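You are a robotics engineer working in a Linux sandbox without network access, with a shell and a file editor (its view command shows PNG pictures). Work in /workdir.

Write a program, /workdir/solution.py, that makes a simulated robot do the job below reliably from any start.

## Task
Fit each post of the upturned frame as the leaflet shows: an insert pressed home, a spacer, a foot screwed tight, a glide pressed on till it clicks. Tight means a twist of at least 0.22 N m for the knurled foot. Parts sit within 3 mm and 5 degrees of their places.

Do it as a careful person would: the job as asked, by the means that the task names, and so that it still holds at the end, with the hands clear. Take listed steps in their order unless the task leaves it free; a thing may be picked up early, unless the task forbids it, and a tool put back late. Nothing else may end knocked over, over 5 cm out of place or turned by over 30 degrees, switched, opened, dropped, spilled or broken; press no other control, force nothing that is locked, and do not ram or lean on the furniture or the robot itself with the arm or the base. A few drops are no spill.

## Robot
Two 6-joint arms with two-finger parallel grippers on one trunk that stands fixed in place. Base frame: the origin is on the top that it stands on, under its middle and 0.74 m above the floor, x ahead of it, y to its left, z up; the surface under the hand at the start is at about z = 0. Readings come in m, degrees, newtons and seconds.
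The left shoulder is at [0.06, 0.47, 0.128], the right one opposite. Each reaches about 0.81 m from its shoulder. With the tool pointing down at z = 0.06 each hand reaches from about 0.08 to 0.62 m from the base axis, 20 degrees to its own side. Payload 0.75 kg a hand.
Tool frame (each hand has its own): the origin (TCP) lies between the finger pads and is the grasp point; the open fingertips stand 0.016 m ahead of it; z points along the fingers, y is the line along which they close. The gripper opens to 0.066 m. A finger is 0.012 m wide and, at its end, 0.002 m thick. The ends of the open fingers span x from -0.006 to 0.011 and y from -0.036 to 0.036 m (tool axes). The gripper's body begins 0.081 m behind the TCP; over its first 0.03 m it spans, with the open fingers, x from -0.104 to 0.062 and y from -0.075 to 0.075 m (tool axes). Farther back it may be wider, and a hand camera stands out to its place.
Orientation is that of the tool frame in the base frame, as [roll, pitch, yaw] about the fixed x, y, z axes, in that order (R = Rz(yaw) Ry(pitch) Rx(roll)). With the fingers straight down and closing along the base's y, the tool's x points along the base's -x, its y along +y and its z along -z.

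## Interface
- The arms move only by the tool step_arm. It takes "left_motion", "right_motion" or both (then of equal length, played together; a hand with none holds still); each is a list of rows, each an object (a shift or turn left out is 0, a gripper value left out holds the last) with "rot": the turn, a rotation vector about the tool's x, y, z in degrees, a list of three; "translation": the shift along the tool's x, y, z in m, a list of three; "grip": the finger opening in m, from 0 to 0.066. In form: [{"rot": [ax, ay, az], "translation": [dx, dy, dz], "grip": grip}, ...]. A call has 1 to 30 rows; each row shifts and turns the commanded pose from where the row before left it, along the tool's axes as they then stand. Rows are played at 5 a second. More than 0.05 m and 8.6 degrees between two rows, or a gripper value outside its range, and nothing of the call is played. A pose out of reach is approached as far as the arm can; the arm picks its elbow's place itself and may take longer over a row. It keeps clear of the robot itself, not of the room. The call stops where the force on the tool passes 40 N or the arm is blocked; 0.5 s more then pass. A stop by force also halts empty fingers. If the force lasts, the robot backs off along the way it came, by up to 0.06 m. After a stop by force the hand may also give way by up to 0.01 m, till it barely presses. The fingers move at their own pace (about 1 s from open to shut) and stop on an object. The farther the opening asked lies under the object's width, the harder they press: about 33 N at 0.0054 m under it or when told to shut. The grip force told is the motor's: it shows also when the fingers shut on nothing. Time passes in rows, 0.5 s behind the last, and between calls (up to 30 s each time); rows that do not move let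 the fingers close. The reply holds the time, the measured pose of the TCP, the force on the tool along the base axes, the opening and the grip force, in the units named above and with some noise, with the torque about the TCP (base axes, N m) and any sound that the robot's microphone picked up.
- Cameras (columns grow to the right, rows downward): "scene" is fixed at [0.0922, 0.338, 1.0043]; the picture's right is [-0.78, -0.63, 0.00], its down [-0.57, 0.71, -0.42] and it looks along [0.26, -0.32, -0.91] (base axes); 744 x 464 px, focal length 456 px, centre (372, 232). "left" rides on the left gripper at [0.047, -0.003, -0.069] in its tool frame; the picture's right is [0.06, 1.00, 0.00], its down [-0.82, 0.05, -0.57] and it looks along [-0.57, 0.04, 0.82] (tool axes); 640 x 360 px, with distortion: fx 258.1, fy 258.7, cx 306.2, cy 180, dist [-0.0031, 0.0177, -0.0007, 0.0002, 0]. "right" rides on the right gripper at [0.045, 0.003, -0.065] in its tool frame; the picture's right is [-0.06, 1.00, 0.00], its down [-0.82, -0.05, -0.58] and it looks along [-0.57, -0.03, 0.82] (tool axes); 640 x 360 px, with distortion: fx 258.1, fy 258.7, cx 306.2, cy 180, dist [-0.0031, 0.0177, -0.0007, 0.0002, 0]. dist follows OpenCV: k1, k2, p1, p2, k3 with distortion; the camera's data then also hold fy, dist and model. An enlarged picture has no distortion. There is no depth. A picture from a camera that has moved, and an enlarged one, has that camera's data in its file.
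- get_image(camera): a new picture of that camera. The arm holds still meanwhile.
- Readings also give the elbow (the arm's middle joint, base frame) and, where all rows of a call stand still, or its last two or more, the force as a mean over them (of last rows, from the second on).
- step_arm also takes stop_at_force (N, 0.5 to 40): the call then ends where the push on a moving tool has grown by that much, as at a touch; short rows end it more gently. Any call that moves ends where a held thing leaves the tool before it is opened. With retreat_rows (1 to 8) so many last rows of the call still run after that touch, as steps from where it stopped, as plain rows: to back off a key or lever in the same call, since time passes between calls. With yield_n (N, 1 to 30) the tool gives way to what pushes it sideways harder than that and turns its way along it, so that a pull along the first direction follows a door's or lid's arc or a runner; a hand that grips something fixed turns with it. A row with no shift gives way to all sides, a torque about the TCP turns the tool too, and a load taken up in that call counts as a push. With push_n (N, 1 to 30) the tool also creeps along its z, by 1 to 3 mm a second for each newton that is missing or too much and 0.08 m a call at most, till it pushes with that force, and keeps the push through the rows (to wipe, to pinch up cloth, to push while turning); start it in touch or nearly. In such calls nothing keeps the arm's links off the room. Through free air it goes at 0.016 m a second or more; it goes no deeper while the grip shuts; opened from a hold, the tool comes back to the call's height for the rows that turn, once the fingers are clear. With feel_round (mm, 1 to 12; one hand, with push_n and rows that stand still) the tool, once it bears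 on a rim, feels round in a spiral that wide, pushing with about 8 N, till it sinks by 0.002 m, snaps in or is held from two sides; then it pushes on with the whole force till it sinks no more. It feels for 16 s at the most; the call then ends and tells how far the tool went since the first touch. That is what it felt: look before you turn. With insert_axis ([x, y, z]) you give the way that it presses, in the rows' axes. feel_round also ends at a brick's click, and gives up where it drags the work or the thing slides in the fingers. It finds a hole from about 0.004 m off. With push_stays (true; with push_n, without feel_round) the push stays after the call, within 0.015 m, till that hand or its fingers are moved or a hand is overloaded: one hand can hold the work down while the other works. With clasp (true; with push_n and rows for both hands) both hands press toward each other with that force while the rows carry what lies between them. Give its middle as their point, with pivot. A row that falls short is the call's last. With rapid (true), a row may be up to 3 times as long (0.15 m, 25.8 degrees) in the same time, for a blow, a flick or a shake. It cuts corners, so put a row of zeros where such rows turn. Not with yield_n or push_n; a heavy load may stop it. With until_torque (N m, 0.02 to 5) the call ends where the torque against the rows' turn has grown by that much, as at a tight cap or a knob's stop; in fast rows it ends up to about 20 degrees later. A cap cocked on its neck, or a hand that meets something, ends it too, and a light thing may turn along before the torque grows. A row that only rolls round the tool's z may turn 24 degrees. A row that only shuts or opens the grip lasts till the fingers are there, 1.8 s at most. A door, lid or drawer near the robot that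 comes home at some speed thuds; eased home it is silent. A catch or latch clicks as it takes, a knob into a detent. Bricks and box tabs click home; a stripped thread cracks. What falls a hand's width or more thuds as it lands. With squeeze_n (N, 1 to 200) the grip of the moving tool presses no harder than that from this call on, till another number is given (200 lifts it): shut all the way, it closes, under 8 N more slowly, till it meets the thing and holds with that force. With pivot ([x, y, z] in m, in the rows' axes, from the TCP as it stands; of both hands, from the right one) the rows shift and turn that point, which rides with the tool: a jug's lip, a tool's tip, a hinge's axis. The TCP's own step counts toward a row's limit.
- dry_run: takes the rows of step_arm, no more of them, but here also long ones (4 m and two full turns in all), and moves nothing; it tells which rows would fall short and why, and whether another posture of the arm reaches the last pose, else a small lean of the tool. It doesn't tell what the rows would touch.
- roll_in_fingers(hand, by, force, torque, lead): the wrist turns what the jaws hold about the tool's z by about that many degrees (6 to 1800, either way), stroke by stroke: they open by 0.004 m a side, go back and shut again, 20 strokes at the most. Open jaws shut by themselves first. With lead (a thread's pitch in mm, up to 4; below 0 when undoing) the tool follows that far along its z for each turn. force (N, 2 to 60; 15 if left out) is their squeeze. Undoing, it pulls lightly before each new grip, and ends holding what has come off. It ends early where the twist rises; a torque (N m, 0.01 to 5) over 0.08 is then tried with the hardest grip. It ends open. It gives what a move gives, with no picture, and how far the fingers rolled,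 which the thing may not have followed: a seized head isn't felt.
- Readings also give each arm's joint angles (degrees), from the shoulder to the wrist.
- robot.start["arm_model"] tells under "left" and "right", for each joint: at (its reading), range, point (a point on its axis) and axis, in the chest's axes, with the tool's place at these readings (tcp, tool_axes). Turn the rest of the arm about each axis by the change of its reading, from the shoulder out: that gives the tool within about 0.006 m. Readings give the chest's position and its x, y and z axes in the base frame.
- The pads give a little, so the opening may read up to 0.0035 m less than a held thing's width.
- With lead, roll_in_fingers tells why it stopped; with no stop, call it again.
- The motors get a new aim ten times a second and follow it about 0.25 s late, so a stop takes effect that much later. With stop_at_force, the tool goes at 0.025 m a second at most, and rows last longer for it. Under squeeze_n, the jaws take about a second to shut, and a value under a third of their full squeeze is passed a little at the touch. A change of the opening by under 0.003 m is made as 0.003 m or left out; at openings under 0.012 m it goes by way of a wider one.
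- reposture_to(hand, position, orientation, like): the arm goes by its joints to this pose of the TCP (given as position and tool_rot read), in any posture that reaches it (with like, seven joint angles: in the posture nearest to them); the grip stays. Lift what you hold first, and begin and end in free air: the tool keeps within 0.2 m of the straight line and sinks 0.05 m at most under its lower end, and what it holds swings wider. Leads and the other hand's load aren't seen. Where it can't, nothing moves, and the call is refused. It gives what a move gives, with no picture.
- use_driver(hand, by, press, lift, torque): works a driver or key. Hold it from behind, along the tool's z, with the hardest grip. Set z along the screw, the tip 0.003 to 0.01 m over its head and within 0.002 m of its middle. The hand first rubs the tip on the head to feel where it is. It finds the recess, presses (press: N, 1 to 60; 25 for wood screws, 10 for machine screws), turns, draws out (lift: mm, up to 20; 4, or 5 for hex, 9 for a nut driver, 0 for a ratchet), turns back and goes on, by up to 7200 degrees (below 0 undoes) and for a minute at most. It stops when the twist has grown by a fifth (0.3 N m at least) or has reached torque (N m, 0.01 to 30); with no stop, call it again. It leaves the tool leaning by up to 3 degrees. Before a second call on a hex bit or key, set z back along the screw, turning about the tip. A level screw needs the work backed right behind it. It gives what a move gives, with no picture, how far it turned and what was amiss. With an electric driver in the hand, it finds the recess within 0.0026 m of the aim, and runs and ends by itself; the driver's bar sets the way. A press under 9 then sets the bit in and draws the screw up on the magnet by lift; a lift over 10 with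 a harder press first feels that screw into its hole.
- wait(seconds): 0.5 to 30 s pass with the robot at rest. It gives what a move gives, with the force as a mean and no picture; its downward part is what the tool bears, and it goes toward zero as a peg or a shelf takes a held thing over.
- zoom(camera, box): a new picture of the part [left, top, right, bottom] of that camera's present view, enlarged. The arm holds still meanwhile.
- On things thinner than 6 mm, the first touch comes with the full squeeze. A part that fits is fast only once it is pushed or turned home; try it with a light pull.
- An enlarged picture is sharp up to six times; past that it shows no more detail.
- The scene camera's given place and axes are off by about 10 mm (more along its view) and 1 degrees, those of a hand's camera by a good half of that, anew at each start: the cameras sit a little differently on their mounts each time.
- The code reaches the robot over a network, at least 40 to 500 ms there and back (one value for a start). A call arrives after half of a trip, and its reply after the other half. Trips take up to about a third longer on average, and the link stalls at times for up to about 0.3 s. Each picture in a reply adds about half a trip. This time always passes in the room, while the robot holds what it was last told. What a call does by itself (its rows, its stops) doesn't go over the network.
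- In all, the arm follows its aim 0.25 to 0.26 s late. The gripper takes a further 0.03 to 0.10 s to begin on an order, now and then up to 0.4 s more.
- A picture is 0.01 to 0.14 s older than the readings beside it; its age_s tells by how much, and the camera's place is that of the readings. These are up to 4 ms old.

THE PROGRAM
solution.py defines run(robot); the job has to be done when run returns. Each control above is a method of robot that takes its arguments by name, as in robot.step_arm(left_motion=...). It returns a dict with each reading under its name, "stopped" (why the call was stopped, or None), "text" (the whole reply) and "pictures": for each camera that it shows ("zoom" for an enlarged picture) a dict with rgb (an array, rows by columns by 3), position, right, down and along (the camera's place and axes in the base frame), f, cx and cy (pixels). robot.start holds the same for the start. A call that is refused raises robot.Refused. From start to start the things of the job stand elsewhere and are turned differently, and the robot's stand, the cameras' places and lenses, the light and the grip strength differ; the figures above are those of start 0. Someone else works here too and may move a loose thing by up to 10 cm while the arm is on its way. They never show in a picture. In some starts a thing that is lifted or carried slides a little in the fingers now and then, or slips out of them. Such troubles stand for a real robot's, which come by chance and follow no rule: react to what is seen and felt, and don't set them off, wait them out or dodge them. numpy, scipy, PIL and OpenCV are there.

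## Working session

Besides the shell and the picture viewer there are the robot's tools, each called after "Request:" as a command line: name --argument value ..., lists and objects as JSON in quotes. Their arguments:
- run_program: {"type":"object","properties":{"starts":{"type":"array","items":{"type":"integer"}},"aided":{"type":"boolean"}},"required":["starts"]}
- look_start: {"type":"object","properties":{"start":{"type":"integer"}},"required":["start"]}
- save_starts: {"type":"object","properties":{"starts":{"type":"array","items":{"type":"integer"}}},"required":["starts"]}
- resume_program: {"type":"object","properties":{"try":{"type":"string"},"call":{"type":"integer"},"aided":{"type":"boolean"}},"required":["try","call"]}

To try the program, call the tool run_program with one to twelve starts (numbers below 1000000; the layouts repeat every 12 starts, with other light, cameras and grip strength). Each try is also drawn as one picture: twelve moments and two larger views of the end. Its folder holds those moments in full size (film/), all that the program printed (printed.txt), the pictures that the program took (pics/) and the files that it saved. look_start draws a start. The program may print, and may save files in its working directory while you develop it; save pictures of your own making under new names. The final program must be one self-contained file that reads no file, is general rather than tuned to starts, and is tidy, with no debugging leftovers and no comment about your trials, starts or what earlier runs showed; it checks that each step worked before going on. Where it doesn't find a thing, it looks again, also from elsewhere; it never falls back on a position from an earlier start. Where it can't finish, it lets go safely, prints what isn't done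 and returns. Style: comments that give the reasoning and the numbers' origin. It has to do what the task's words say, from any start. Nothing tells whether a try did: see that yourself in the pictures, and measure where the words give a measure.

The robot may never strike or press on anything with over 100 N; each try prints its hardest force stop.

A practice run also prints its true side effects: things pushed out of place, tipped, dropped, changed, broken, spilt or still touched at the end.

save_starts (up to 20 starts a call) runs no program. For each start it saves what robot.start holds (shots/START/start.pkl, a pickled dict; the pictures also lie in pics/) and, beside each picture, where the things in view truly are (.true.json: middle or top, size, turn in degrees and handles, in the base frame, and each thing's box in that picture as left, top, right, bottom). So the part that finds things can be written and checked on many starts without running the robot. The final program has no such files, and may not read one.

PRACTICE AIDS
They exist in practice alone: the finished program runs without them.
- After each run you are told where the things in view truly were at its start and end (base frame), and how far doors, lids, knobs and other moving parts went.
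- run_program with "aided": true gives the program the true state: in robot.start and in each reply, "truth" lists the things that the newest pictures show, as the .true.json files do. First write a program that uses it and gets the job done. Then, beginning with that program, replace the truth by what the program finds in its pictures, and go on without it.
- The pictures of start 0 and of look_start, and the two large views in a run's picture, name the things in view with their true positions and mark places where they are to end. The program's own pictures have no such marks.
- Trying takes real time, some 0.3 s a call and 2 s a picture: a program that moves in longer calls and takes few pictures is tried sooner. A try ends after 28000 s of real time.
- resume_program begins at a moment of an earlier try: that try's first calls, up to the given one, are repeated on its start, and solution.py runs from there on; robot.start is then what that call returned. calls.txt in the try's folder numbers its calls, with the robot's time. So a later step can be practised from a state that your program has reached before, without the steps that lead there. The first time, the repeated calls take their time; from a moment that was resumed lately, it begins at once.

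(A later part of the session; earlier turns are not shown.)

```bash
cd /workdir; ls dev dev/src runs; wc -l dev/src/*
```

```text
dev:
a.png
b.png
base.py
build.py
cams.pkl
e0.py
e1.py
e10.py
e11.py
e12.py
e13.py
e14.py
e2.py
e3.py
e4.py
e5.py
e6.py
e7.py
e8.py
e9.py
ecommon.py
ed.py
kin.py
lib.py
mont.py
rec.py
src
src_bak1
t1.py
t10.py
t11.py
t12.py
t13.py
t14.py
t15.py
t16.py
t17.py
t18.py
t19.py
t2.py
t20.py
t21.py
t22.py
t23.py
t24.py
t25.py
t26.py
t27.py
t28.py
t29.py
t3.py
t4.py
t5.py
t6.py
t7.py
t8.py
t9.py
v0.py
v1.py

dev/src:
10_geometry.py
20_shapes.py
30_view.py
40_arm.py
50_room.py
60_survey.py
65_parts.py
70_hands.py
80_job.py

runs:
002_start4
003_start4
004_start16
004_start4
004_start6
005_start6
006_start6
007_start3
008_start10
008_start2
008_start5
009_start3
009_start4
010_start1
010_start5
011_start5
012_start5
013_start5
014_start5
015_start5
016_start0
016_start1
016_start2
016_start3
016_start4
016_start6
017_start3
    93 dev/src/10_geometry.py
   192 dev/src/20_shapes.py
   195 dev/src/30_view.py
   278 dev/src/40_arm.py
   123 dev/src/50_room.py
   360 dev/src/60_survey.py
   190 dev/src/65_parts.py
   219 dev/src/70_hands.py
   408 dev/src/80_job.py
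  2058 total
```

```bash
cd /workdir/dev; cat src/10_geometry* src/20_shapes* src/30_view*
```

```text
import copy
import functools
import itertools

import cv2
import numpy as np
from scipy.optimize import least_squares, linear_sum_assignment
from scipy.spatial.transform import Rotation

MM = 0.001
DEG = np.pi / 180
UP = np.array([0.0, 0.0, 1.0])


class Trouble(Exception):
    """A step did not work out; the text says what was seen or felt."""


# ---------------------------------------------------------------------------
# Poses (4 x 4 matrices)
# ---------------------------------------------------------------------------

def pose(rotation=np.eye(3), position=(0, 0, 0)):
    matrix = np.eye(4)
    matrix[:3, :3], matrix[:3, 3] = rotation, position
    return matrix


def shift(x=0.0, y=0.0, z=0.0):
    return pose(position=(x, y, z))


def turn_x(angle):
    c, s = np.cos(angle), np.sin(angle)
    return np.array([[1, 0, 0, 0], [0, c, -s, 0], [0, s, c, 0], [0, 0, 0, 1.0]])


def turn_y(angle):
    c, s = np.cos(angle), np.sin(angle)
    return np.array([[c, 0, s, 0], [0, 1, 0, 0], [-s, 0, c, 0], [0, 0, 0, 1.0]])


def turn_z(angle):
    c, s = np.cos(angle), np.sin(angle)
    return np.array([[c, -s, 0, 0], [s, c, 0, 0], [0, 0, 1, 0], [0, 0, 0, 1.0]])


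def inverse(matrix):
    return pose(matrix[:3, :3].T, -matrix[:3, 3] @ matrix[:3, :3])


def from_vector(vector):
    """The pose for six numbers: a shift and a rotation vector."""
    return pose(cv2.Rodrigues(np.array(vector[3:], float))[0], vector[:3])


def to_vector(matrix):
    return np.r_[matrix[:3, 3], Rotation.from_matrix(matrix[:3, :3]).as_rotvec()]


def between(first, second, share):
    return first @ from_vector(share * to_vector(inverse(first) @ second))


def place(matrix, points):
    return np.asarray(points) @ matrix[:3, :3].T + matrix[:3, 3]


def unit(vectors):
    return vectors / np.maximum(np.linalg.norm(vectors, axis=-1, keepdims=True), 1e-12)


def wrap(angle, period=2 * np.pi):
    return (angle + period / 2) % period - period / 2


def heading(vector):
    return np.arctan2(vector[1], vector[0])


def lean(matrix):
    """The angle between a pose's z axis and the vertical."""
    return np.arccos(np.clip(matrix[2, 2], -1, 1))


def distance(first, second):
    return np.linalg.norm(first[:3, 3] - second[:3, 3])


def tool_attitude(azimuth, tilt=0.0):
    """Fingers down and closing across the azimuth, then tilted to point along it."""
    return turn_z(azimuth) @ turn_y(np.pi - tilt)


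# ---------------------------------------------------------------------------
# Shapes
# ---------------------------------------------------------------------------

class Prism:
    """A rounded rectangle (a disc, if all rounding) drawn out along its own z; sizes in mm."""

    def __init__(self, half_x, half_y, radius, bottom, top, at=np.eye(4), rims=True):
        self.core = np.array([half_x - radius, half_y - radius]) * MM
        self.radius, self.ends = radius * MM, (bottom * MM, top * MM)
        self.at, self.rims = at, rims
        # For ray casting it is the inside of 24 side planes and two end planes.
        around = np.arange(24) * np.pi / 12
        sides = np.c_[np.cos(around), np.sin(around), np.zeros(24)]
        reach = np.abs(sides[:, :2]) @ self.core + self.radius * np.cos(np.pi / 24)
        self.normals = np.vstack([sides, UP, -UP]) @ at[:3, :3].T
        self.offsets = np.r_[reach, self.ends[1], -self.ends[0]] + self.normals @ at[:3, 3]

    def moved(self, by):
        other = copy.copy(self)
        other.at, other.normals = by @ self.at, self.normals @ by[:3, :3].T
        other.offsets = self.offsets + other.normals @ by[:3, 3]
        return other

    def entry(self, eye, rays):
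        """How many ray lengths from the eye each ray enters; infinite where it misses."""
        slope = rays @ self.normals.T
        cross = (self.offsets - self.normals @ eye) / np.where(slope == 0, 1e-12, slope)
        first = np.where(slope < 0, cross, -np.inf).max(axis=1)
        last = np.where(slope >= 0, cross, np.inf).min(axis=1)
        return np.where((first < last) & (last > 0), first, np.inf)

    def gap(self, points):
        """The distance of points from the surface, negative inside."""
        local = place(inverse(self.at), points)
        side = np.abs(local[..., :2]) - self.core
        side = (np.linalg.norm(np.maximum(side, 0), axis=-1)
                + np.minimum(side.max(axis=-1), 0) - self.radius)
        end = np.maximum(self.ends[0] - local[..., 2], local[..., 2] - self.ends[1])
        return (np.hypot(np.maximum(side, 0), np.maximum(end, 0))
                + np.minimum(np.maximum(side, end), 0))

    def section(self, step):
        """Points round the cross-section and their outward normals."""
        points, normals = [], []
        on_arc = max(2, int(np.ceil(self.radius * np.pi / 2 / step)))
        for quarter, signs in enumerate([(1, 1), (-1, 1), (-1, -1), (1, -1)]):
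            angles = (quarter + (np.arange(on_arc) + 0.5) / on_arc) * np.pi / 2
            normals.append(np.c_[np.cos(angles), np.sin(angles)])
            points.append(self.core * signs + self.radius * normals[-1])
            normal, along = turn_z((quarter + 1) * np.pi / 2)[:2, :2].T
            length = 2 * self.core[quarter % 2]
            count = int(round(length / step))
            normals.append(np.tile(normal, (count, 1)))
            points.append(self.core * signs + self.radius * normal
                          + np.outer((np.arange(count) + 0.5) / max(count, 1) * length, along))
        return np.vstack(points), np.vstack(normals)

    def ring(self, height, step):
        """The cross-section at a height: points, tangents and outward directions."""
        points, normals = self.section(step)
        outward = np.c_[normals, np.zeros(len(points))]
        return np.c_[points, np.full(len(points), height)], np.cross(UP, outward), outward

    def outline(self, eye, step):
        """Where the surface turns away from the eye: points, tangents, outward directions."""
        eye = place(inverse(self.at), eye)
        pieces = []
        for height, sign in zip(self.ends, (-1, 1)) if self.rims else ():
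            points, tangents, outward = self.ring(height, step)
            side_seen = ((eye - points) * outward).sum(axis=1) > 0
            keep = side_seen != ((eye[2] - height) * sign > 0)
            pieces.append((points[keep], tangents[keep], outward[keep] + sign * UP))
        around = (np.arange(360) + 0.5) * DEG
        normals = np.c_[np.cos(around), np.sin(around)]
        points = np.sign(normals) * self.core + self.radius * normals
        seen = ((eye[:2] - points) * normals).sum(axis=1) > 0
        heights = np.arange(self.ends[0] + step / 2, self.ends[1], step)
        ones = np.ones((len(heights), 1))
        for i in np.flatnonzero(seen != np.roll(seen, -1)):
            i = i if seen[i] else (i + 1) % 360
            pieces.append((np.c_[ones * points[i], heights], ones * UP,
                           ones * np.r_[normals[i], 0]))
        pieces.append((np.zeros((0, 3)),) * 3)
        points, tangents, outward = (np.vstack(part) for part in zip(*pieces))
        return place(self.at, points), tangents @ self.at[:3, :3].T, outward @ self.at[:3, :3].T


def disc(radius, bottom, top):
    return Prism(radius, radius, radius, bottom, top)


def square(half, radius, bottom, top, at=np.eye(4)):
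    return Prism(half, half, radius, bottom, top, at)


class Shape:
    """Solid prisms of some paint, and the edges by which a picture shows where they are.

    Marks are further rings that show on it: (prism, height in mm, side it is seen from, how many
    mm it may lie under the surface). Edges below `lowest` (mm) are left out.
    """

    def __init__(self, solids, paint=None, marks=(), lowest=-np.inf):
        self.solids, self.marks, self.lowest = solids, list(marks), lowest * MM
        self.solid_paints, self.mark_paints = [paint] * len(solids), [paint] * len(marks)

    def joined(self, other, at):
        both = copy.copy(self)
        both.solids = self.solids + [solid.moved(at) for solid in other.solids]
        both.marks = self.marks + [(prism.moved(at), *rest) for prism, *rest in other.marks]
        both.solid_paints = self.solid_paints + other.solid_paints
        both.mark_paints = self.mark_paints + other.mark_paints
        return both

    def entries(self, eye, rays):
        return np.array([solid.entry(eye, rays) for solid in self.solids])

    def entry(self, eye, rays):
        return self.entries(eye, rays).min(axis=0)

    def gap(self, points):
        return np.min([solid.gap(points) for solid in self.solids], axis=0)

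    def edges(self, eye, step, pixel):
        """Edge points, tangents, normals of their planes of sight, and which rim black things."""
        pieces = [solid.outline(eye, step) for solid in self.solids]
        for prism, height, side, _ in self.marks:
            points, tangents, outward = prism.ring(height * MM, step)
            points = place(prism.at, points)
            # At a grazing angle a ring cannot be told from its neighbours.
            facing = unit(eye - points)[:, 2] * side > 0.35
            pieces.append((points[facing], tangents[facing], outward[facing]))
        counts = [len(piece[0]) for piece in pieces]
        paints = np.repeat(self.solid_paints + self.mark_paints, counts)
        sunk = np.repeat([np.nan] * len(self.solids) + [mark[3] * MM for mark in self.marks], counts)
        points, tangents, outward = (np.vstack(part) for part in zip(*pieces))
        rays = points - eye
        ranges = np.linalg.norm(rays, axis=1)
        normals = unit(np.cross(rays, tangents))
        normals *= np.sign((normals * outward).sum(axis=1))[:, None]
        # An outline shows only where something of another paint lies beside it.
        aside = normals * ranges[:, None] * pixel
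        beside = np.minimum(self.entries(eye, rays + aside), self.entries(eye, rays + 4 * aside))
        free = ~(np.isfinite(beside) & (np.array(self.solid_paints)[:, None] == paints)).any(axis=0)
        covered = (1 - self.entry(eye, rays + aside / 4)) * ranges
        keep = np.where(np.isnan(sunk), free & (covered < 2 * MM), ~free & (covered < 0.5 * MM + 2 * sunk))
        keep &= points[:, 2] > self.lowest
        return points[keep], tangents[keep], normals[keep], (np.isnan(sunk) & (paints == "black"))[keep]


POST_TOP = 120 * MM
POST_PLACES = [shift(x * MM, y * MM) for x, y in [(125, 75), (-125, 75), (-125, -75), (125, -75)]]


def frame_shape():
    solids = [square(19, 4, 0, 120, at) for at in POST_PLACES]
    for half_width, half_height, height in [(12.5, 15, 15.3), (9.8, 10.8, 80)]:
        for side in (1, -1):
            for half_length, aside, azimuth in [(104, 75, 0), (54, 125, np.pi / 2)]:
                at = turn_z(azimuth) @ shift(0, side * aside * MM, height * MM) @ turn_y(np.pi / 2)
                solids.append(Prism(half_height, half_width, 6, -half_length, half_length, at,
                                    rims=False))
    # Near the table the glossy paint fades into the frame's own shadow.
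    return Shape(solids, "black", lowest=14)


FRAME = frame_shape()

# The leaflet is an A3 board that leans back; its origin is the middle of its foot.
LEAFLET_LEAN = turn_y(27 * DEG)
LEAFLET = Shape([Prism(1, 210, 0.5, 0, 297, LEAFLET_LEAN)], "white")
LEAFLET_STAND = Shape([Prism(45, 205, 1, -60, 200, LEAFLET_LEAN @ shift(46 * MM)),
                       Prism(50, 205, 1, 0, 90, shift(140 * MM))])

# The parts as they stand when fitted, each with its origin at its lower end; measured in close-ups.
INSERT = Shape([square(19, 4, 20, 29), square(15.5, 2, 0, 20)], "black",
               marks=[(disc(9, 0, 0), 26, 1, 3)])
SPACER = Shape([disc(13, 0, 12)], "brass",
               marks=[(disc(6.3, 0, 0), 12, 1, 0), (disc(6.3, 0, 0), 0, -1, 0)])
FOOT = Shape([disc(5, 0, 22), disc(20.5, 22, 34.2), disc(14.3, 34, 40)], "steel",
             marks=[(disc(13.7, 0, 0), 40, 1, 0), (disc(20.2, 0, 0), 34.2, 1, 0), (disc(20.2, 0, 0), 22, -1, 0)])


def glide_shape(across=38.4):
    """The glide is a soft cup: between the pads it is squashed to a smaller width along its y."""
    half = across / 2
    return Shape([Prism(19.2, half, half, 0, 10.5), Prism(18.2, half - 1, half - 1, 10.5, 12)], "red")


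GLIDE = glide_shape()

# ---------------------------------------------------------------------------
# Pictures
# ---------------------------------------------------------------------------

def camera_pose(picture):
    axes = np.array([picture["right"], picture["down"], picture["along"]]).T
    return pose(Rotation.from_matrix(axes).as_matrix(), picture["position"])


def sample(image, pixels):
    """The image's values at pixel positions of any array shape."""
    flat = np.clip(pixels, -1e4, 1e4).astype(np.float32).reshape(-1, 2)
    # cv2.remap wants a map of moderate width and height.
    padded = np.resize(flat, (len(flat) // 256 + 1, 256, 2))
    values = cv2.remap(image, padded, None, cv2.INTER_LINEAR, borderMode=cv2.BORDER_REPLICATE)
    values = values.reshape(-1, *image.shape[2:])[:len(flat)]
    return values.reshape(pixels.shape[:-1] + image.shape[2:])


DARK_LEVEL = 25     # grey levels; keeps the grain in black areas from counting as edges
FAINT_EDGE = 0.07   # the smallest relative step over two pixels that stands out from the grain


class View:
    """A picture with its camera, and the maps that things are looked for in."""

    def __init__(self, picture):
        self.rgb = np.asarray(picture["rgb"])
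        self.pose = camera_pose(picture)
        self.focal = np.array([picture["f"], picture.get("fy", picture["f"])], float)
        # The given centre counts from the picture's corner, arrays from the first pixel's middle.
        self.centre = np.array([picture["cx"], picture["cy"]]) - 0.5
        self.distortion = np.array(picture.get("dist", np.zeros(5)), float)
        self.size = np.array(self.rgb.shape[1::-1])
        self.hidden = np.zeros(self.rgb.shape[:2], np.uint8)

    @property
    @functools.lru_cache(maxsize=6)
    def channels(self):
        """Brightness, redness and yellowness.

        Steps in them are later divided by the brightness around, so that shade and exposure
        matter little; colour counts more, since a shadow's edge has none.
        """
        red, green, blue = np.moveaxis(cv2.GaussianBlur(self.rgb.astype(np.float32), (0, 0), 0.7), 2, 0)
        return np.dstack([(red + green + blue) / 3, red - green, (red + green) / 2 - blue])

    @property
    def eye(self):
        return self.pose[:3, 3]

    def project(self, points):
        points = place(inverse(self.pose), points)
        flat = points[..., :2] / np.maximum(points[..., 2:], 1e-3)
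        x, y = flat[..., 0], flat[..., 1]
        k1, k2, p1, p2, k3 = self.distortion
        r2 = np.minimum(x * x + y * y, 4.0)
        radial = 1 + r2 * (k1 + r2 * (k2 + r2 * k3))
        bent = np.stack([x * radial + 2 * p1 * x * y + p2 * (r2 + 2 * x * x),
                         y * radial + 2 * p2 * x * y + p1 * (r2 + 2 * y * y)], axis=-1)
        return bent * self.focal + self.centre

    def rays(self, pixels):
        flat = ((np.asarray(pixels, float) - self.centre) / self.focal).reshape(-1, 1, 2)
        flat = cv2.undistortPoints(flat, np.eye(3), self.distortion)[:, 0]
        return np.c_[flat, np.ones(len(flat))] @ self.pose[:3, :3].T

    def on_level(self, pixels, height):
        """Where the pixels' rays meet a level plane."""
        rays = self.rays(pixels)
        return self.eye + rays * (height - self.eye[2]) / np.minimum(rays[:, 2:], -1e-3)

    def shows(self, points, blockers=()):
        """Which points lie in the picture, behind neither the fingers nor a blocker."""
        pixels = self.project(points)
        seen = np.all((pixels > 2) & (pixels < self.size - 3), axis=-1)
        seen &= sample(self.hidden, pixels) == 0
        for thing in blockers:
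            back = inverse(thing.pose)
            eye = place(back, self.eye)
            seen[seen] = thing.shape.entry(eye, place(back, points[seen]) - eye) > 1
        return seen

    @functools.lru_cache(maxsize=3)
    def edge_field(self):
        """Per pixel the direction across the edge there, as a doubled angle of length up to 1."""
        level = cv2.GaussianBlur(self.channels[..., 0], (0, 0), 1.5)[..., None] + DARK_LEVEL
        dx = cv2.Sobel(self.channels, cv2.CV_32F, 1, 0, scale=0.25) / level
        dy = cv2.Sobel(self.channels, cv2.CV_32F, 0, 1, scale=0.25) / level
        field = np.dstack([(dx * dx - dy * dy).sum(axis=2), (2 * dx * dy).sum(axis=2)])
        field /= (dx * dx + dy * dy).sum(axis=2)[..., None] + (2 * FAINT_EDGE) ** 2
        field[self.hidden > 0] = 0
        return cv2.GaussianBlur(field, (0, 0), 1.0)


class Thing:
    """A shape at a pose."""

    def __init__(self, shape, at):
        self.shape, self.pose = shape, at

    def gap(self, points):
        return self.shape.gap(place(inverse(self.pose), points))


class Edges:
    """The edges that a thing should show in a view, as short pieces."""

    def __init__(self, view, thing, blockers=(), spacing=3.0):
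        eye = place(inverse(thing.pose), view.eye)
        pixel = 1 / view.focal[0]
        step = np.clip(spacing * pixel * thing.shape.gap(eye), 0.8 * MM, 4 * MM)
        points, tangents, normals, black = thing.shape.edges(eye, step, pixel)
        points, turning = place(thing.pose, points), thing.pose[:3, :3].T
        pixels, seen = view.project(points), view.shows(points, blockers)
        along = view.project(points + step * tangents @ turning) - pixels
        # Far edges and those seen end-on are thinned out, so that each counts by its length in the picture.
        weights = np.minimum(np.linalg.norm(along, axis=1) / spacing, 1)
        kept = np.diff(np.floor(np.cumsum(weights)), prepend=0) > 0
        self.view, self.total, kept = view, kept.sum(), kept & seen
        self.points, self.pixels, self.rising = points[kept], pixels[kept], black[kept]
        self.normals = normals[kept] @ turning
        across, tiny = unit(along[kept])[:, ::-1] * [1, -1], 0.1 * MM
        gain = ((view.project(self.points + tiny * self.normals) - self.pixels) * across).sum(axis=1)
        self.across, self.gain = across * np.sign(gain)[:, None], np.abs(gain) / tiny

    def slopes(self, about):
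        """Pixels that each piece moves outward per shift and turn in the axes of a pose."""
        local, normals = place(inverse(about), self.points), self.normals @ about[:3, :3]
        return np.c_[normals, np.cross(local, normals)] * self.gain[:, None]

    def offsets(self, window):
        """How far outward the picture's edge lies from each piece, and how strong it is."""
        steps = np.arange(-window - 1.5, window + 1.6, 0.5)
        profile = sample(self.view.channels,
                         self.pixels[:, None] + steps[:, None] * self.across[:, None])
        change = profile[:, 4:] - profile[:, :-4]
        strength = np.linalg.norm(change, axis=2)
        # A black thing is darker than whatever lies behind it.
        strength[self.rising] = np.maximum(change[self.rising, :, 0], 0)
        steps = steps[2:-2]
        level = (profile[:, 4:, 0] + profile[:, :-4, 0]) / 2 + DARK_LEVEL
        before, here, after = strength[:, :-2], strength[:, 1:-1], strength[:, 2:]
        peaks = np.where((here >= before) & (here > after), here / level[:, 1:-1], 0)
        rows = np.arange(len(peaks))
        best = np.argmax(np.sqrt(peaks) * np.exp(-0.5 * (steps[1:-1] / window) ** 2), axis=1)
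        before, here, after = before[rows, best], here[rows, best], after[rows, best]
        vertex = 0.25 * (before - after) / np.minimum(before - 2 * here + after, -1e-6)
        return steps[best + 1] + np.clip(vertex, -0.25, 0.25), peaks[rows, best]

    def agreement(self, moves):
        """For each move (a pose applied in the base frame): how well the picture bears it out."""
        moved = np.einsum("hij,nj->hni", moves[:, :3, :3], self.points) + moves[:, None, :3, 3]
        x, y = self.across.T
        field = sample(self.view.edge_field(), self.view.project(moved))
        return (field * np.c_[x * x - y * y, 2 * x * y]).sum(axis=(1, 2))


class Fit:
    """A thing's pose refined on the edges in some views.

    `spread` tells how far it may lie from where it was thought to be, as standard deviations of
    shift and turn in the axes of the pose `about`. `quality` is the share of its visible edges
    that the pictures show within a pixel, `seen` the share of its edges that is in view.
    """

    def __init__(self, views, thing, spread, about=None, blockers=(), windows=(4, 2.5, 1.5, 1.5),
                 start=None):
        about = thing.pose if about is None else about
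        rest = inverse(about) @ thing.pose
        prior = np.diag(1 / np.maximum(spread, 1e-6) ** 2)
        self.shape, self.pose = thing.shape, thing.pose if start is None else start
        for window in windows:
            edges = [Edges(view, self, blockers) for view in views]
            moved = self.pose @ inverse(rest)
            slopes = np.vstack([each.slopes(moved) for each in edges])
            offsets, strengths = np.hstack([each.offsets(window) for each in edges])
            so_far, step = to_vector(inverse(about) @ moved), np.zeros(6)
            # Neighbouring pieces err alike, so each counts as a measurement good to 1 pixel.
            for scale in window * np.array([1, 0.6, 0.35, 0.25, 0.25]):
                misses = offsets - slopes @ step
                weights = (strengths > FAINT_EDGE) / (1 + (misses / scale) ** 2)
                self.information = slopes.T @ (slopes * weights[:, None])
                step = np.linalg.solve(self.information + prior,
                                       slopes.T @ (weights * offsets) - prior @ so_far)
            self.pose = moved @ from_vector(step) @ rest
        self.count = len(offsets)
        self.support = ((strengths > FAINT_EDGE) & (np.abs(offsets - slopes @ step) < 1)).sum()
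        self.quality = self.support / max(self.count, 1)
        self.seen = self.count / max(sum(each.total for each in edges), 1)

    def gap(self, points):
        return self.shape.gap(place(inverse(self.pose), points))
```

```bash
cd /workdir/dev; cat src/40_arm* src/50_room*
```

```text
# ---------------------------------------------------------------------------
# Arms
# ---------------------------------------------------------------------------

OPEN = 0.066
# How far each joint trails its aim for friction; measured on long moves in free air.
FRICTION = np.array([0.22, 0.36, 0.4, 0.08, 0.07, 0.3]) * DEG
# The joints' springs in N m per radian; from aim and force readings while pressing on a post.
STIFFNESS = np.array([43, 265, 227, 10, 37, 10])
FINGERTIP = np.array([4, 0, 16]) * MM     # the middle between the fingers' ends, in the tool frame
# A finger as its hand's camera sees it; y counts outward from the pad.
FINGER_OUTLINE = np.array([[9, 0, 16], [-1, 0, 16], [19.5, 24, -35], [-29, 10, -45],
                           [19.5, 90, -35], [-29, 90, -45]]) * MM


class Link:
    """The robot, its newest readings, and the sounds heard since `heard` was last emptied."""

    def __init__(self, robot):
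        self.robot, self.readings, self.heard = robot, robot.start, ""

    def call(self, name, **arguments):
        try:
            reply = getattr(self.robot, name)(**arguments)
        except self.robot.Refused as refusal:
            raise Trouble(f"{name} was refused: {refusal}") from None
        if "left_position" in reply:
            self.readings = reply
        self.heard += str(reply.get("heard", ""))
        if reply.get("heard") or reply.get("stopped"): P('    !',self.robot.n,reply.get("heard"),reply.get("stopped")) #D
        return reply


class Arm:
    """One arm: its geometry, what its readings are off by, and how to move it.

    Joint vectors hold: turn of the base, lean of the upper arm, bend of the elbow, roll of the
    forearm, bend of the wrist, roll of the tool. They are always as the motors read them; poses
    are always the true ones unless named "read".
    """

    def __init__(self, link, side):
        self.link, self.side = link, side
        start = link.robot.start
        model = start["arm_model"][side]
        points = np.array(model["point"])
        self.shoulder = points[1] + start["chest position"]
        self.lengths = np.linalg.norm(np.diff([*points[[1, 3, 5]], model["tcp"]], axis=0), axis=1)
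        # Six joint offsets, the shift of the arm's base, and shift and turn of the camera.
        self.errors, self.calibrated = np.zeros(15), False
        self.aim = self.solve(self.read_pose(), np.zeros(6))
        ranges = np.array(model["range"])[[0, 1, 3, 4, 5, 6]] * DEG
        pitching = np.array([0, 1, 1, 0, 1, 0])
        zero = (self.aim - np.array(model["at"])[[0, 1, 3, 4, 5, 6]] * DEG) * pitching
        self.limits = ranges + zero[:, None]
        self.mount = inverse(self.read_pose()) @ camera_pose(start["pictures"][side])
        # The joints are sent to `goal` by aiming at `aim`; `sense` is the way that each last moved.
        self.goal, self.sense, self.bias = self.aim, np.zeros(6), np.zeros(6)
        self.sure = self.parked = False
        self.pressing, self.load = 0.0, None
        self.first_view = self.view(start["pictures"][side])

    def links(self, joints):
        """Elbow, wrist and tool pose for joint angles."""
        base, upper, bend, roll, wrist_bend, tool_roll = joints
        elbow = shift(*self.shoulder) @ turn_z(base) @ turn_y(upper) @ shift(z=self.lengths[0])
        wrist = elbow @ turn_y(bend) @ shift(z=self.lengths[1])
        tool = wrist @ turn_z(roll) @ turn_y(wrist_bend) @ turn_z(tool_roll) @ shift(z=self.lengths[2])
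        return elbow[:3, 3], wrist[:3, 3], tool

    def solve(self, tool, near):
        """Joint angles for a tool pose (elbow up); beyond the arm's length the elbow is straight."""
        upper, fore, hand = self.lengths
        wrist = tool[:3, 3] - hand * tool[:3, 2] - self.shoulder
        span = np.linalg.norm(wrist)
        cosine = np.clip((span ** 2 - upper ** 2 - fore ** 2) / (2 * upper * fore), -1, 1)
        base, bend = heading(wrist), np.arccos(cosine)
        rise = np.arccos(wrist[2] / span) - np.arctan2(fore * np.sin(bend), upper + fore * cosine)
        rest = (turn_z(base) @ turn_y(rise + bend)).T @ pose(tool[:3, :3])
        joints = np.array([base, rise, bend, np.arctan2(rest[1, 2], rest[0, 2]), lean(rest),
                           np.arctan2(rest[2, 1], -rest[2, 0])])
        return near + wrap(joints - near)

    def tool_at(self, joints, errors=None):
        errors = self.errors if errors is None else errors
        return shift(*errors[6:9]) @ self.links(joints + errors[:6])[2]

    def camera_at(self, joints, errors=None):
        errors = self.errors if errors is None else errors
        return self.tool_at(joints, errors) @ self.mount @ from_vector(errors[9:])

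    def solve_true(self, tool, near=np.zeros(6)):
        return self.solve(shift(*-self.errors[6:9]) @ tool, near) - self.errors[:6]

    def joints_for(self, tool, spare=6 * DEG):
        """Joint angles that put the tool there with some range to spare, or None."""
        joints = self.solve_true(tool)
        within = np.all((joints > self.limits[:, 0] + spare) & (joints < self.limits[:, 1] - spare))
        # A nearly straight elbow or wrist swings about for small moves of the tool.
        return joints if within and min(joints[2], joints[4]) > 2.5 * spare else None

    def reading(self, name):
        return self.link.readings[f"{self.side}_{name}"]

    def read_pose(self):
        attitude = Rotation.from_euler("xyz", self.reading("tool_rot"), degrees=True)
        return pose(attitude.as_matrix(), self.reading("position"))

    @property
    def joints(self):
        return self.solve(self.read_pose(), self.aim)

    @property
    def tool(self):
        return self.tool_at(self.joints)

    @property
    def opening(self):
        return self.reading("grip_width")

    def lead(self, joints):
        """How far the aim has to lie from joint angles for the joints to come to rest there."""
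        elbow, wrist, tool = self.links(joints)
        forearm, hand = wrist - elbow, tool[:3, 2]
        across = turn_z(joints[0])[:3, 1]
        axes = [across, across, unit(forearm), unit(np.cross(forearm, hand))]
        # Weights pull on the shoulder, elbow, forearm and wrist; these levers give degrees of sag.
        weights = [2.3 * (elbow - self.shoulder) + 1.7 * forearm + 0.25 * hand,
                   1.8 * forearm + 0.25 * hand, 0.6 * hand, 0.6 * hand]
        sag = (np.cross(weights, UP) * axes).sum(axis=1) * DEG
        # What the fingertips press on bends the joints the other way. Aiming lower instead would
        # push sideways as well, by up to half as much.
        levers = place(tool, FINGERTIP) - np.array([self.shoulder, elbow, wrist, wrist])
        give = (np.cross(levers, UP) * axes).sum(axis=1) * self.pressing / STIFFNESS[1:5]
        return np.r_[0, sag - give, 0] + FRICTION * self.sense + self.bias

    def rows_through(self, path, pace=1.0):
        """Rows that take the joints along a path, of at most 30 mm and 6 degrees times the pace."""
        rows, last = [], self.links(self.aim)[2]
        for goal in path:
            fine = [self.links(joints)[2] for joints in np.linspace(self.goal, goal, 5)]
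            steps = np.array([to_vector(inverse(a) @ b) for a, b in zip(fine, fine[1:])])
            length = 4 * max(np.linalg.norm(steps[:, :3], axis=1).max() / (30 * MM),
                             np.linalg.norm(steps[:, 3:], axis=1).max() / (6 * DEG))
            self.sense = np.where(np.abs(goal - self.goal) > 0.06 * DEG, np.sign(goal - self.goal), self.sense)
            for joints in np.linspace(self.goal, goal, int(length / pace) + 2)[1:]:
                self.aim = joints + self.lead(joints)
                following = self.links(self.aim)[2]
                step = to_vector(inverse(last) @ following)
                rows.append({"translation": step[:3].tolist(), "rot": (step[3:] / DEG).tolist()})
                last = following
            self.goal = goal
        return rows

    def play(self, rows, **options):
        for first in range(0, len(rows), 30):
            reply = self.link.call("step_arm", **{f"{self.side}_motion": rows[first:first + 30]},
                                   **options)
            fell_short = "out of reach" in reply["text"]
            if reply["stopped"] or fell_short or "push_n" in options:
                self.lose_aim()
            if self.load and not self.load.is_held():
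                raise Trouble(f"the {self.load.kind.name} has slipped out of the fingers")
            if fell_short:
                raise Trouble(f"the {self.side} hand was sent where it cannot go")
            if reply["stopped"]:
                break
        return reply

    def lose_aim(self):
        """After a stop or a felt move, the robot aims at about where the tool has got to."""
        self.goal, self.sure, self.pressing = self.joints, False, 0.0
        self.aim = self.goal + self.lead(self.goal)

    def regain_aim(self):
        """Rows only shift the aim, so where it is unknown it is set anew; only in free air."""
        if not self.sure:
            self.goal, self.sense, self.bias = self.joints, np.zeros(6), np.zeros(6)
            self.aim = self.goal + self.lead(self.goal)
            aim = self.links(self.aim)[2]
            self.link.call("reposture_to", hand=self.side, position=aim[:3, 3].tolist(),
                           orientation=Rotation.from_matrix(aim[:3, :3]).as_euler("xyz", degrees=True).tolist(),
                           like=list(self.reading("joint angles")))
            self.sure = True

    def follow(self, path, pace=1.0, **options):
        return self.play(self.rows_through(path, pace), **options)

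    def line(self, *tools):
        """Joint vectors along straight lines from the present goal through tool poses."""
        path, joints = [], self.goal
        for start, end in zip((self.tool_at(joints), *tools), tools):
            for share in np.linspace(0, 1, int(distance(start, end) / (25 * MM)) + 2)[1:]:
                joints = self.solve_true(between(start, end, share), joints)
                path.append(joints)
        return path

    def go(self, *tools, pace=0.4, **options):
        return self.follow(self.line(*tools), pace, **options)

    def miss(self, tool):
        """Where the fingertips are from where they should be."""
        return place(self.tool, FINGERTIP) - place(tool, FINGERTIP)

    def come_down_to(self, tool, tolerance, tries=4, back=UP, depth_counts=0.7):
        """Come slowly to a pose from 8 mm back, again with the aim put right, until it is met.

        A joint that is only nudged sticks and jumps, so each one gets a run-up that is longer than
        its friction. The end of such a move repeats to about 1 mm.
        """
        goal = self.solve_true(tool, self.goal)
        run_up = self.solve_true(shift(*8 * MM * back) @ tool, goal) - goal
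        rise = np.array([place(self.tool_at(goal + step), FINGERTIP) - place(tool, FINGERTIP)
                         for step in np.eye(6) * DEG]) @ back
        least = 1.5 * FRICTION + 0.1 * DEG
        run_up = np.where(np.abs(run_up) > least, run_up, np.where(rise < -0.2 * MM, -least, least))
        for attempt in range(tries):
            if attempt:
                self.bias = self.bias + max(1 - 0.2 * attempt, 0.5) * (goal - self.joints)
            rows = self.rows_through([goal + run_up], 0.3) + [{}]
            self.sense = -np.sign(run_up)
            rows += self.rows_through(np.linspace(goal + run_up, goal, 13)[1:])
            stopped = self.play(rows, stop_at_force=25)["stopped"]
            miss = self.miss(tool)
            short = miss @ back
            if not attempt: first=short #D
            # In free air the hand ends up to 13 mm off at full reach, but feels next to nothing.
            if stopped or short > (6 if self.reading("ft_force") @ back > 8 else 20) * MM:
                raise Trouble(f"the {self.side} hand met something {short / MM:.0f} mm too early")
            if np.linalg.norm(miss - (1 - depth_counts) * short * back) < tolerance * (1 + attempt / 4):
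                break
        P('   cdt',attempt+1,(miss*1e3).round(1),round(first*1e3,1)) #D

    def back_off(self):
        """Take a hand that is down among things straight up."""
        self.pressing = 0
        tool = self.tool_at(self.goal)
        if tool[2, 3] < 0.22:
            self.go(shift(z=40 * MM) @ tool, pace=0.3)

    def press(self, force):
        """Go over gently to pressing straight down with about that force; gives the force read."""
        rows = []
        for self.pressing in np.linspace(self.pressing, force, int(abs(force - self.pressing) / 3) + 2)[1:]:
            rows += self.rows_through([self.goal])
        self.play(rows + [{}] * 3)
        return self.reading("ft_force")[2]

    def grip(self, opening, **options):
        return self.play([{"grip": float(opening)}], **options)

    def look(self):
        return self.view(self.link.call("get_image", camera=self.side)["pictures"][self.side])

    def view(self, picture):
        view = View(picture)
        view.arm, view.opening = self, self.opening
        view.joints = self.solve(view.pose @ inverse(self.mount), self.aim)
        return self.register(view)

    def preview(self, joints):
        """A stand-in for the view from other joint angles, to tell what it would show."""
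        view = copy.copy(self.first_view)
        view.pose = self.camera_at(joints)
        return view

    def register(self, view):
        """Give a view its camera's true pose, and blank out the fingers."""
        view.pose, view.hidden = self.camera_at(view.joints), np.zeros_like(view.hidden)
        for side in (1, -1):
            corners = (FINGER_OUTLINE + [0, view.opening / 2, 0]) * [1, side, 1]
            pixels = view.project(place(self.tool_at(view.joints), corners))
            cv2.fillConvexPoly(view.hidden, cv2.convexHull(pixels.round().astype(np.int32)), 255)
        # The fingers are 0.09 m from the camera, so each mm that it is off moves them 3 pixels.
        margin = 6 if self.calibrated else 25
        view.hidden = cv2.dilate(view.hidden, cv2.getStructuringElement(cv2.MORPH_ELLIPSE, (2 * margin + 1,) * 2))
        return view


# ---------------------------------------------------------------------------
# Keeping clear
# ---------------------------------------------------------------------------

CLUTTER_TOP = 45 * MM    # nothing that lies about on the table (tubes, block, parts) is higher
BODY_MARGIN = 5 * MM     # the hand's body is known less well than its fingertips

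# Spheres (x, y, z, radius in mm, tool frame) round crossbar, cameras, motor and wrist.
HAND_BODY = np.array([(x, y, -96, 19) for x in (-9, 9) for y in (-58, -29, 0, 29, 58)]
                     + [(-88, 0, -108, 31), (-50, 0, -118, 22), (49, 0, -80, 18),
                        (-6, 0, -120, 36), (0, 0, -160, 32)]) * MM


def finger_spheres(opening):
    """Spheres round the two wedge-shaped fingers."""
    spheres = []
    for back in (1, 8, 17, 28, 40, 54, 74):
        radius = 1 + 0.235 * min(back, 60)
        low, high = max(-2 - 0.44 * back, -27), min(9 + 0.3 * back, 25)
        spheres += [(x, side * (opening / 2 / MM + radius), 16 - back, radius)
                    for x in np.linspace(low + radius, high - radius, 3) for side in (1, -1)]
    return np.array(spheres) * MM


def block(x_range, y_range, top):
    """An upright box on the table, as an obstacle; sizes in m."""
    (x0, x1), (y0, y1) = x_range, y_range
    box = Prism((x1 - x0) / 2 / MM, (y1 - y0) / 2 / MM, 1, -100, top / MM)
    return Thing(Shape([box]), shift((x0 + x1) / 2, (y0 + y1) / 2))


# About how far each joint moves the hand's outermost parts per radian.
JOINT_LEVERS = np.array([0.5, 0.5, 0.35, 0.2, 0.2, 0.12])


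def detours():
    """Joint offsets for two via points: none, higher and higher arches, then swerves at random."""
    # Leaning the upper arm back lifts the hand and never takes it out of reach.
    lift = np.array([0, -1, 0, 0, 0, 0])
    for lifts in sorted(itertools.product((0, 6, 12, 20, 30, 42), repeat=2), key=sum):
        yield np.outer(lifts, lift) * DEG
    random = np.random.default_rng(0)
    for size in np.linspace(10, 35, 400) * DEG:
        yield size * (lift + random.normal(size=(2, 6)) * [0.4, 0.5, 0.7, 0.2, 0.6, 0.7])


class Room:
    """What is known to stand on the table, and ways round it."""

    def __init__(self, arms):
        self.arms = arms
        mount = Shape([disc(105, 0, 25), disc(75, 0, 150)])
        self.robot = [Thing(Shape([disc(50, 0, 900)]), np.eye(4))]
        self.robot += [Thing(mount, shift(*arm.shoulder[:2])) for arm in arms]
        # Until frame and leaflets are found, all the space that they might take up is avoided.
        self.unexplored = [block((-1, 1), (-1, 1), 0.15), block((0.49, 1), (-1, 1), 0.28)]
        self.frame, self.leaflet = None, []
        self.loose, self.fitted = [], []
        # Tool poses at which a grasp has failed, and the place where a part last went missing.
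        self.balked, self.lost_at = [], None

    def tall_things(self):
        return ([self.frame] if self.frame else []) + self.leaflet + self.fitted

    def clearance(self, arm, path, opening, ignore=(), load=None):
        """For each joint vector, how far the arm (with a load) is from everything."""
        fingers = finger_spheres(opening)
        if load:
            fingers = np.vstack([fingers, load.spheres()])
        hand = np.vstack([fingers, HAND_BODY])
        centres = []
        for joints in path:
            elbow, wrist, tool = arm.links(joints + arm.errors[:6])
            centres.append(np.vstack([place(tool, hand[:, :3]), np.linspace(wrist, elbow, 6)]))
        centres = np.array(centres) + arm.errors[6:9]
        radii = np.r_[fingers[:, 3], HAND_BODY[:, 3] + BODY_MARGIN, np.full(6, 35 * MM + BODY_MARGIN)]
        gaps = centres[..., 2] - np.where(np.arange(len(radii)) < len(fingers), -np.inf, CLUTTER_TOP / 2)
        for thing in self.robot + self.unexplored + self.tall_things() + self.loose:
            if thing not in ignore:
                gaps = np.minimum(gaps, thing.gap(centres))
        return (gaps - radii).min(axis=1)

    def route(self, arm, goal):
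        """Joint vectors that lead to the goal with room to spare."""
        start, opening = arm.joints, arm.opening
        ends = self.clearance(arm, [start, goal], opening, load=arm.load)
        tips = [place(arm.tool_at(joints), FINGERTIP)[2] for joints in (start, goal)]
        for detour in detours():
            vias = np.clip([start, goal] + detour, *(arm.limits + np.array([6, -6]) * DEG).T)
            corners = [start, *vias, goal]
            path = np.vstack([np.linspace(a, b, int(np.abs(b - a) @ JOINT_LEVERS / (20 * MM)) + 2)
                              for a, b in zip(corners, corners[1:])])
            # The tool trails and sags on the way, so it needs 25 mm, and less only near its ends.
            along = np.r_[0, np.cumsum(np.abs(np.diff(path, axis=0)) @ JOINT_LEVERS)]
            needed = np.minimum(25 * MM, np.minimum(ends[0] + along / 8, ends[1] + (along[-1] - along) / 8))
            heights = np.array([place(arm.tool_at(joints), FINGERTIP)[2] for joints in path])
            if (vias[:, [2, 4]].min() > 10 * DEG and heights.min() > min(2 * CLUTTER_TOP, *tips) - 3 * MM
                    and np.all(self.clearance(arm, path, opening, load=arm.load) > needed - 3 * MM)):
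                return [*vias, goal]
        raise Trouble(f"the {arm.side} hand has no free way")

    def travel(self, arm, goal):
        """Take an arm to joint angles; the other one makes way first."""
        for other in self.arms:
            if other is not arm and not other.parked:
                self.park(other)
        self.move(arm, goal)

    def move(self, arm, goal):
        arm.regain_aim()
        arm.bias, arm.parked = np.zeros(6), False
        stopped = arm.follow(self.route(arm, goal))["stopped"]
        if stopped:
            raise Trouble(f"the {arm.side} arm was stopped on its way: {stopped}")

    def park(self, arm):
        """Put the hand high up, ahead of its own shoulder and a little outward."""
        outward = np.sign(arm.shoulder[1]) * 12 * DEG
        spot = arm.shoulder[:2] + 0.28 * np.array([np.cos(outward), np.sin(outward)])
        self.move(arm, arm.joints_for(shift(*spot, 0.30) @ tool_attitude(outward, 15 * DEG)))
        arm.parked = True
```

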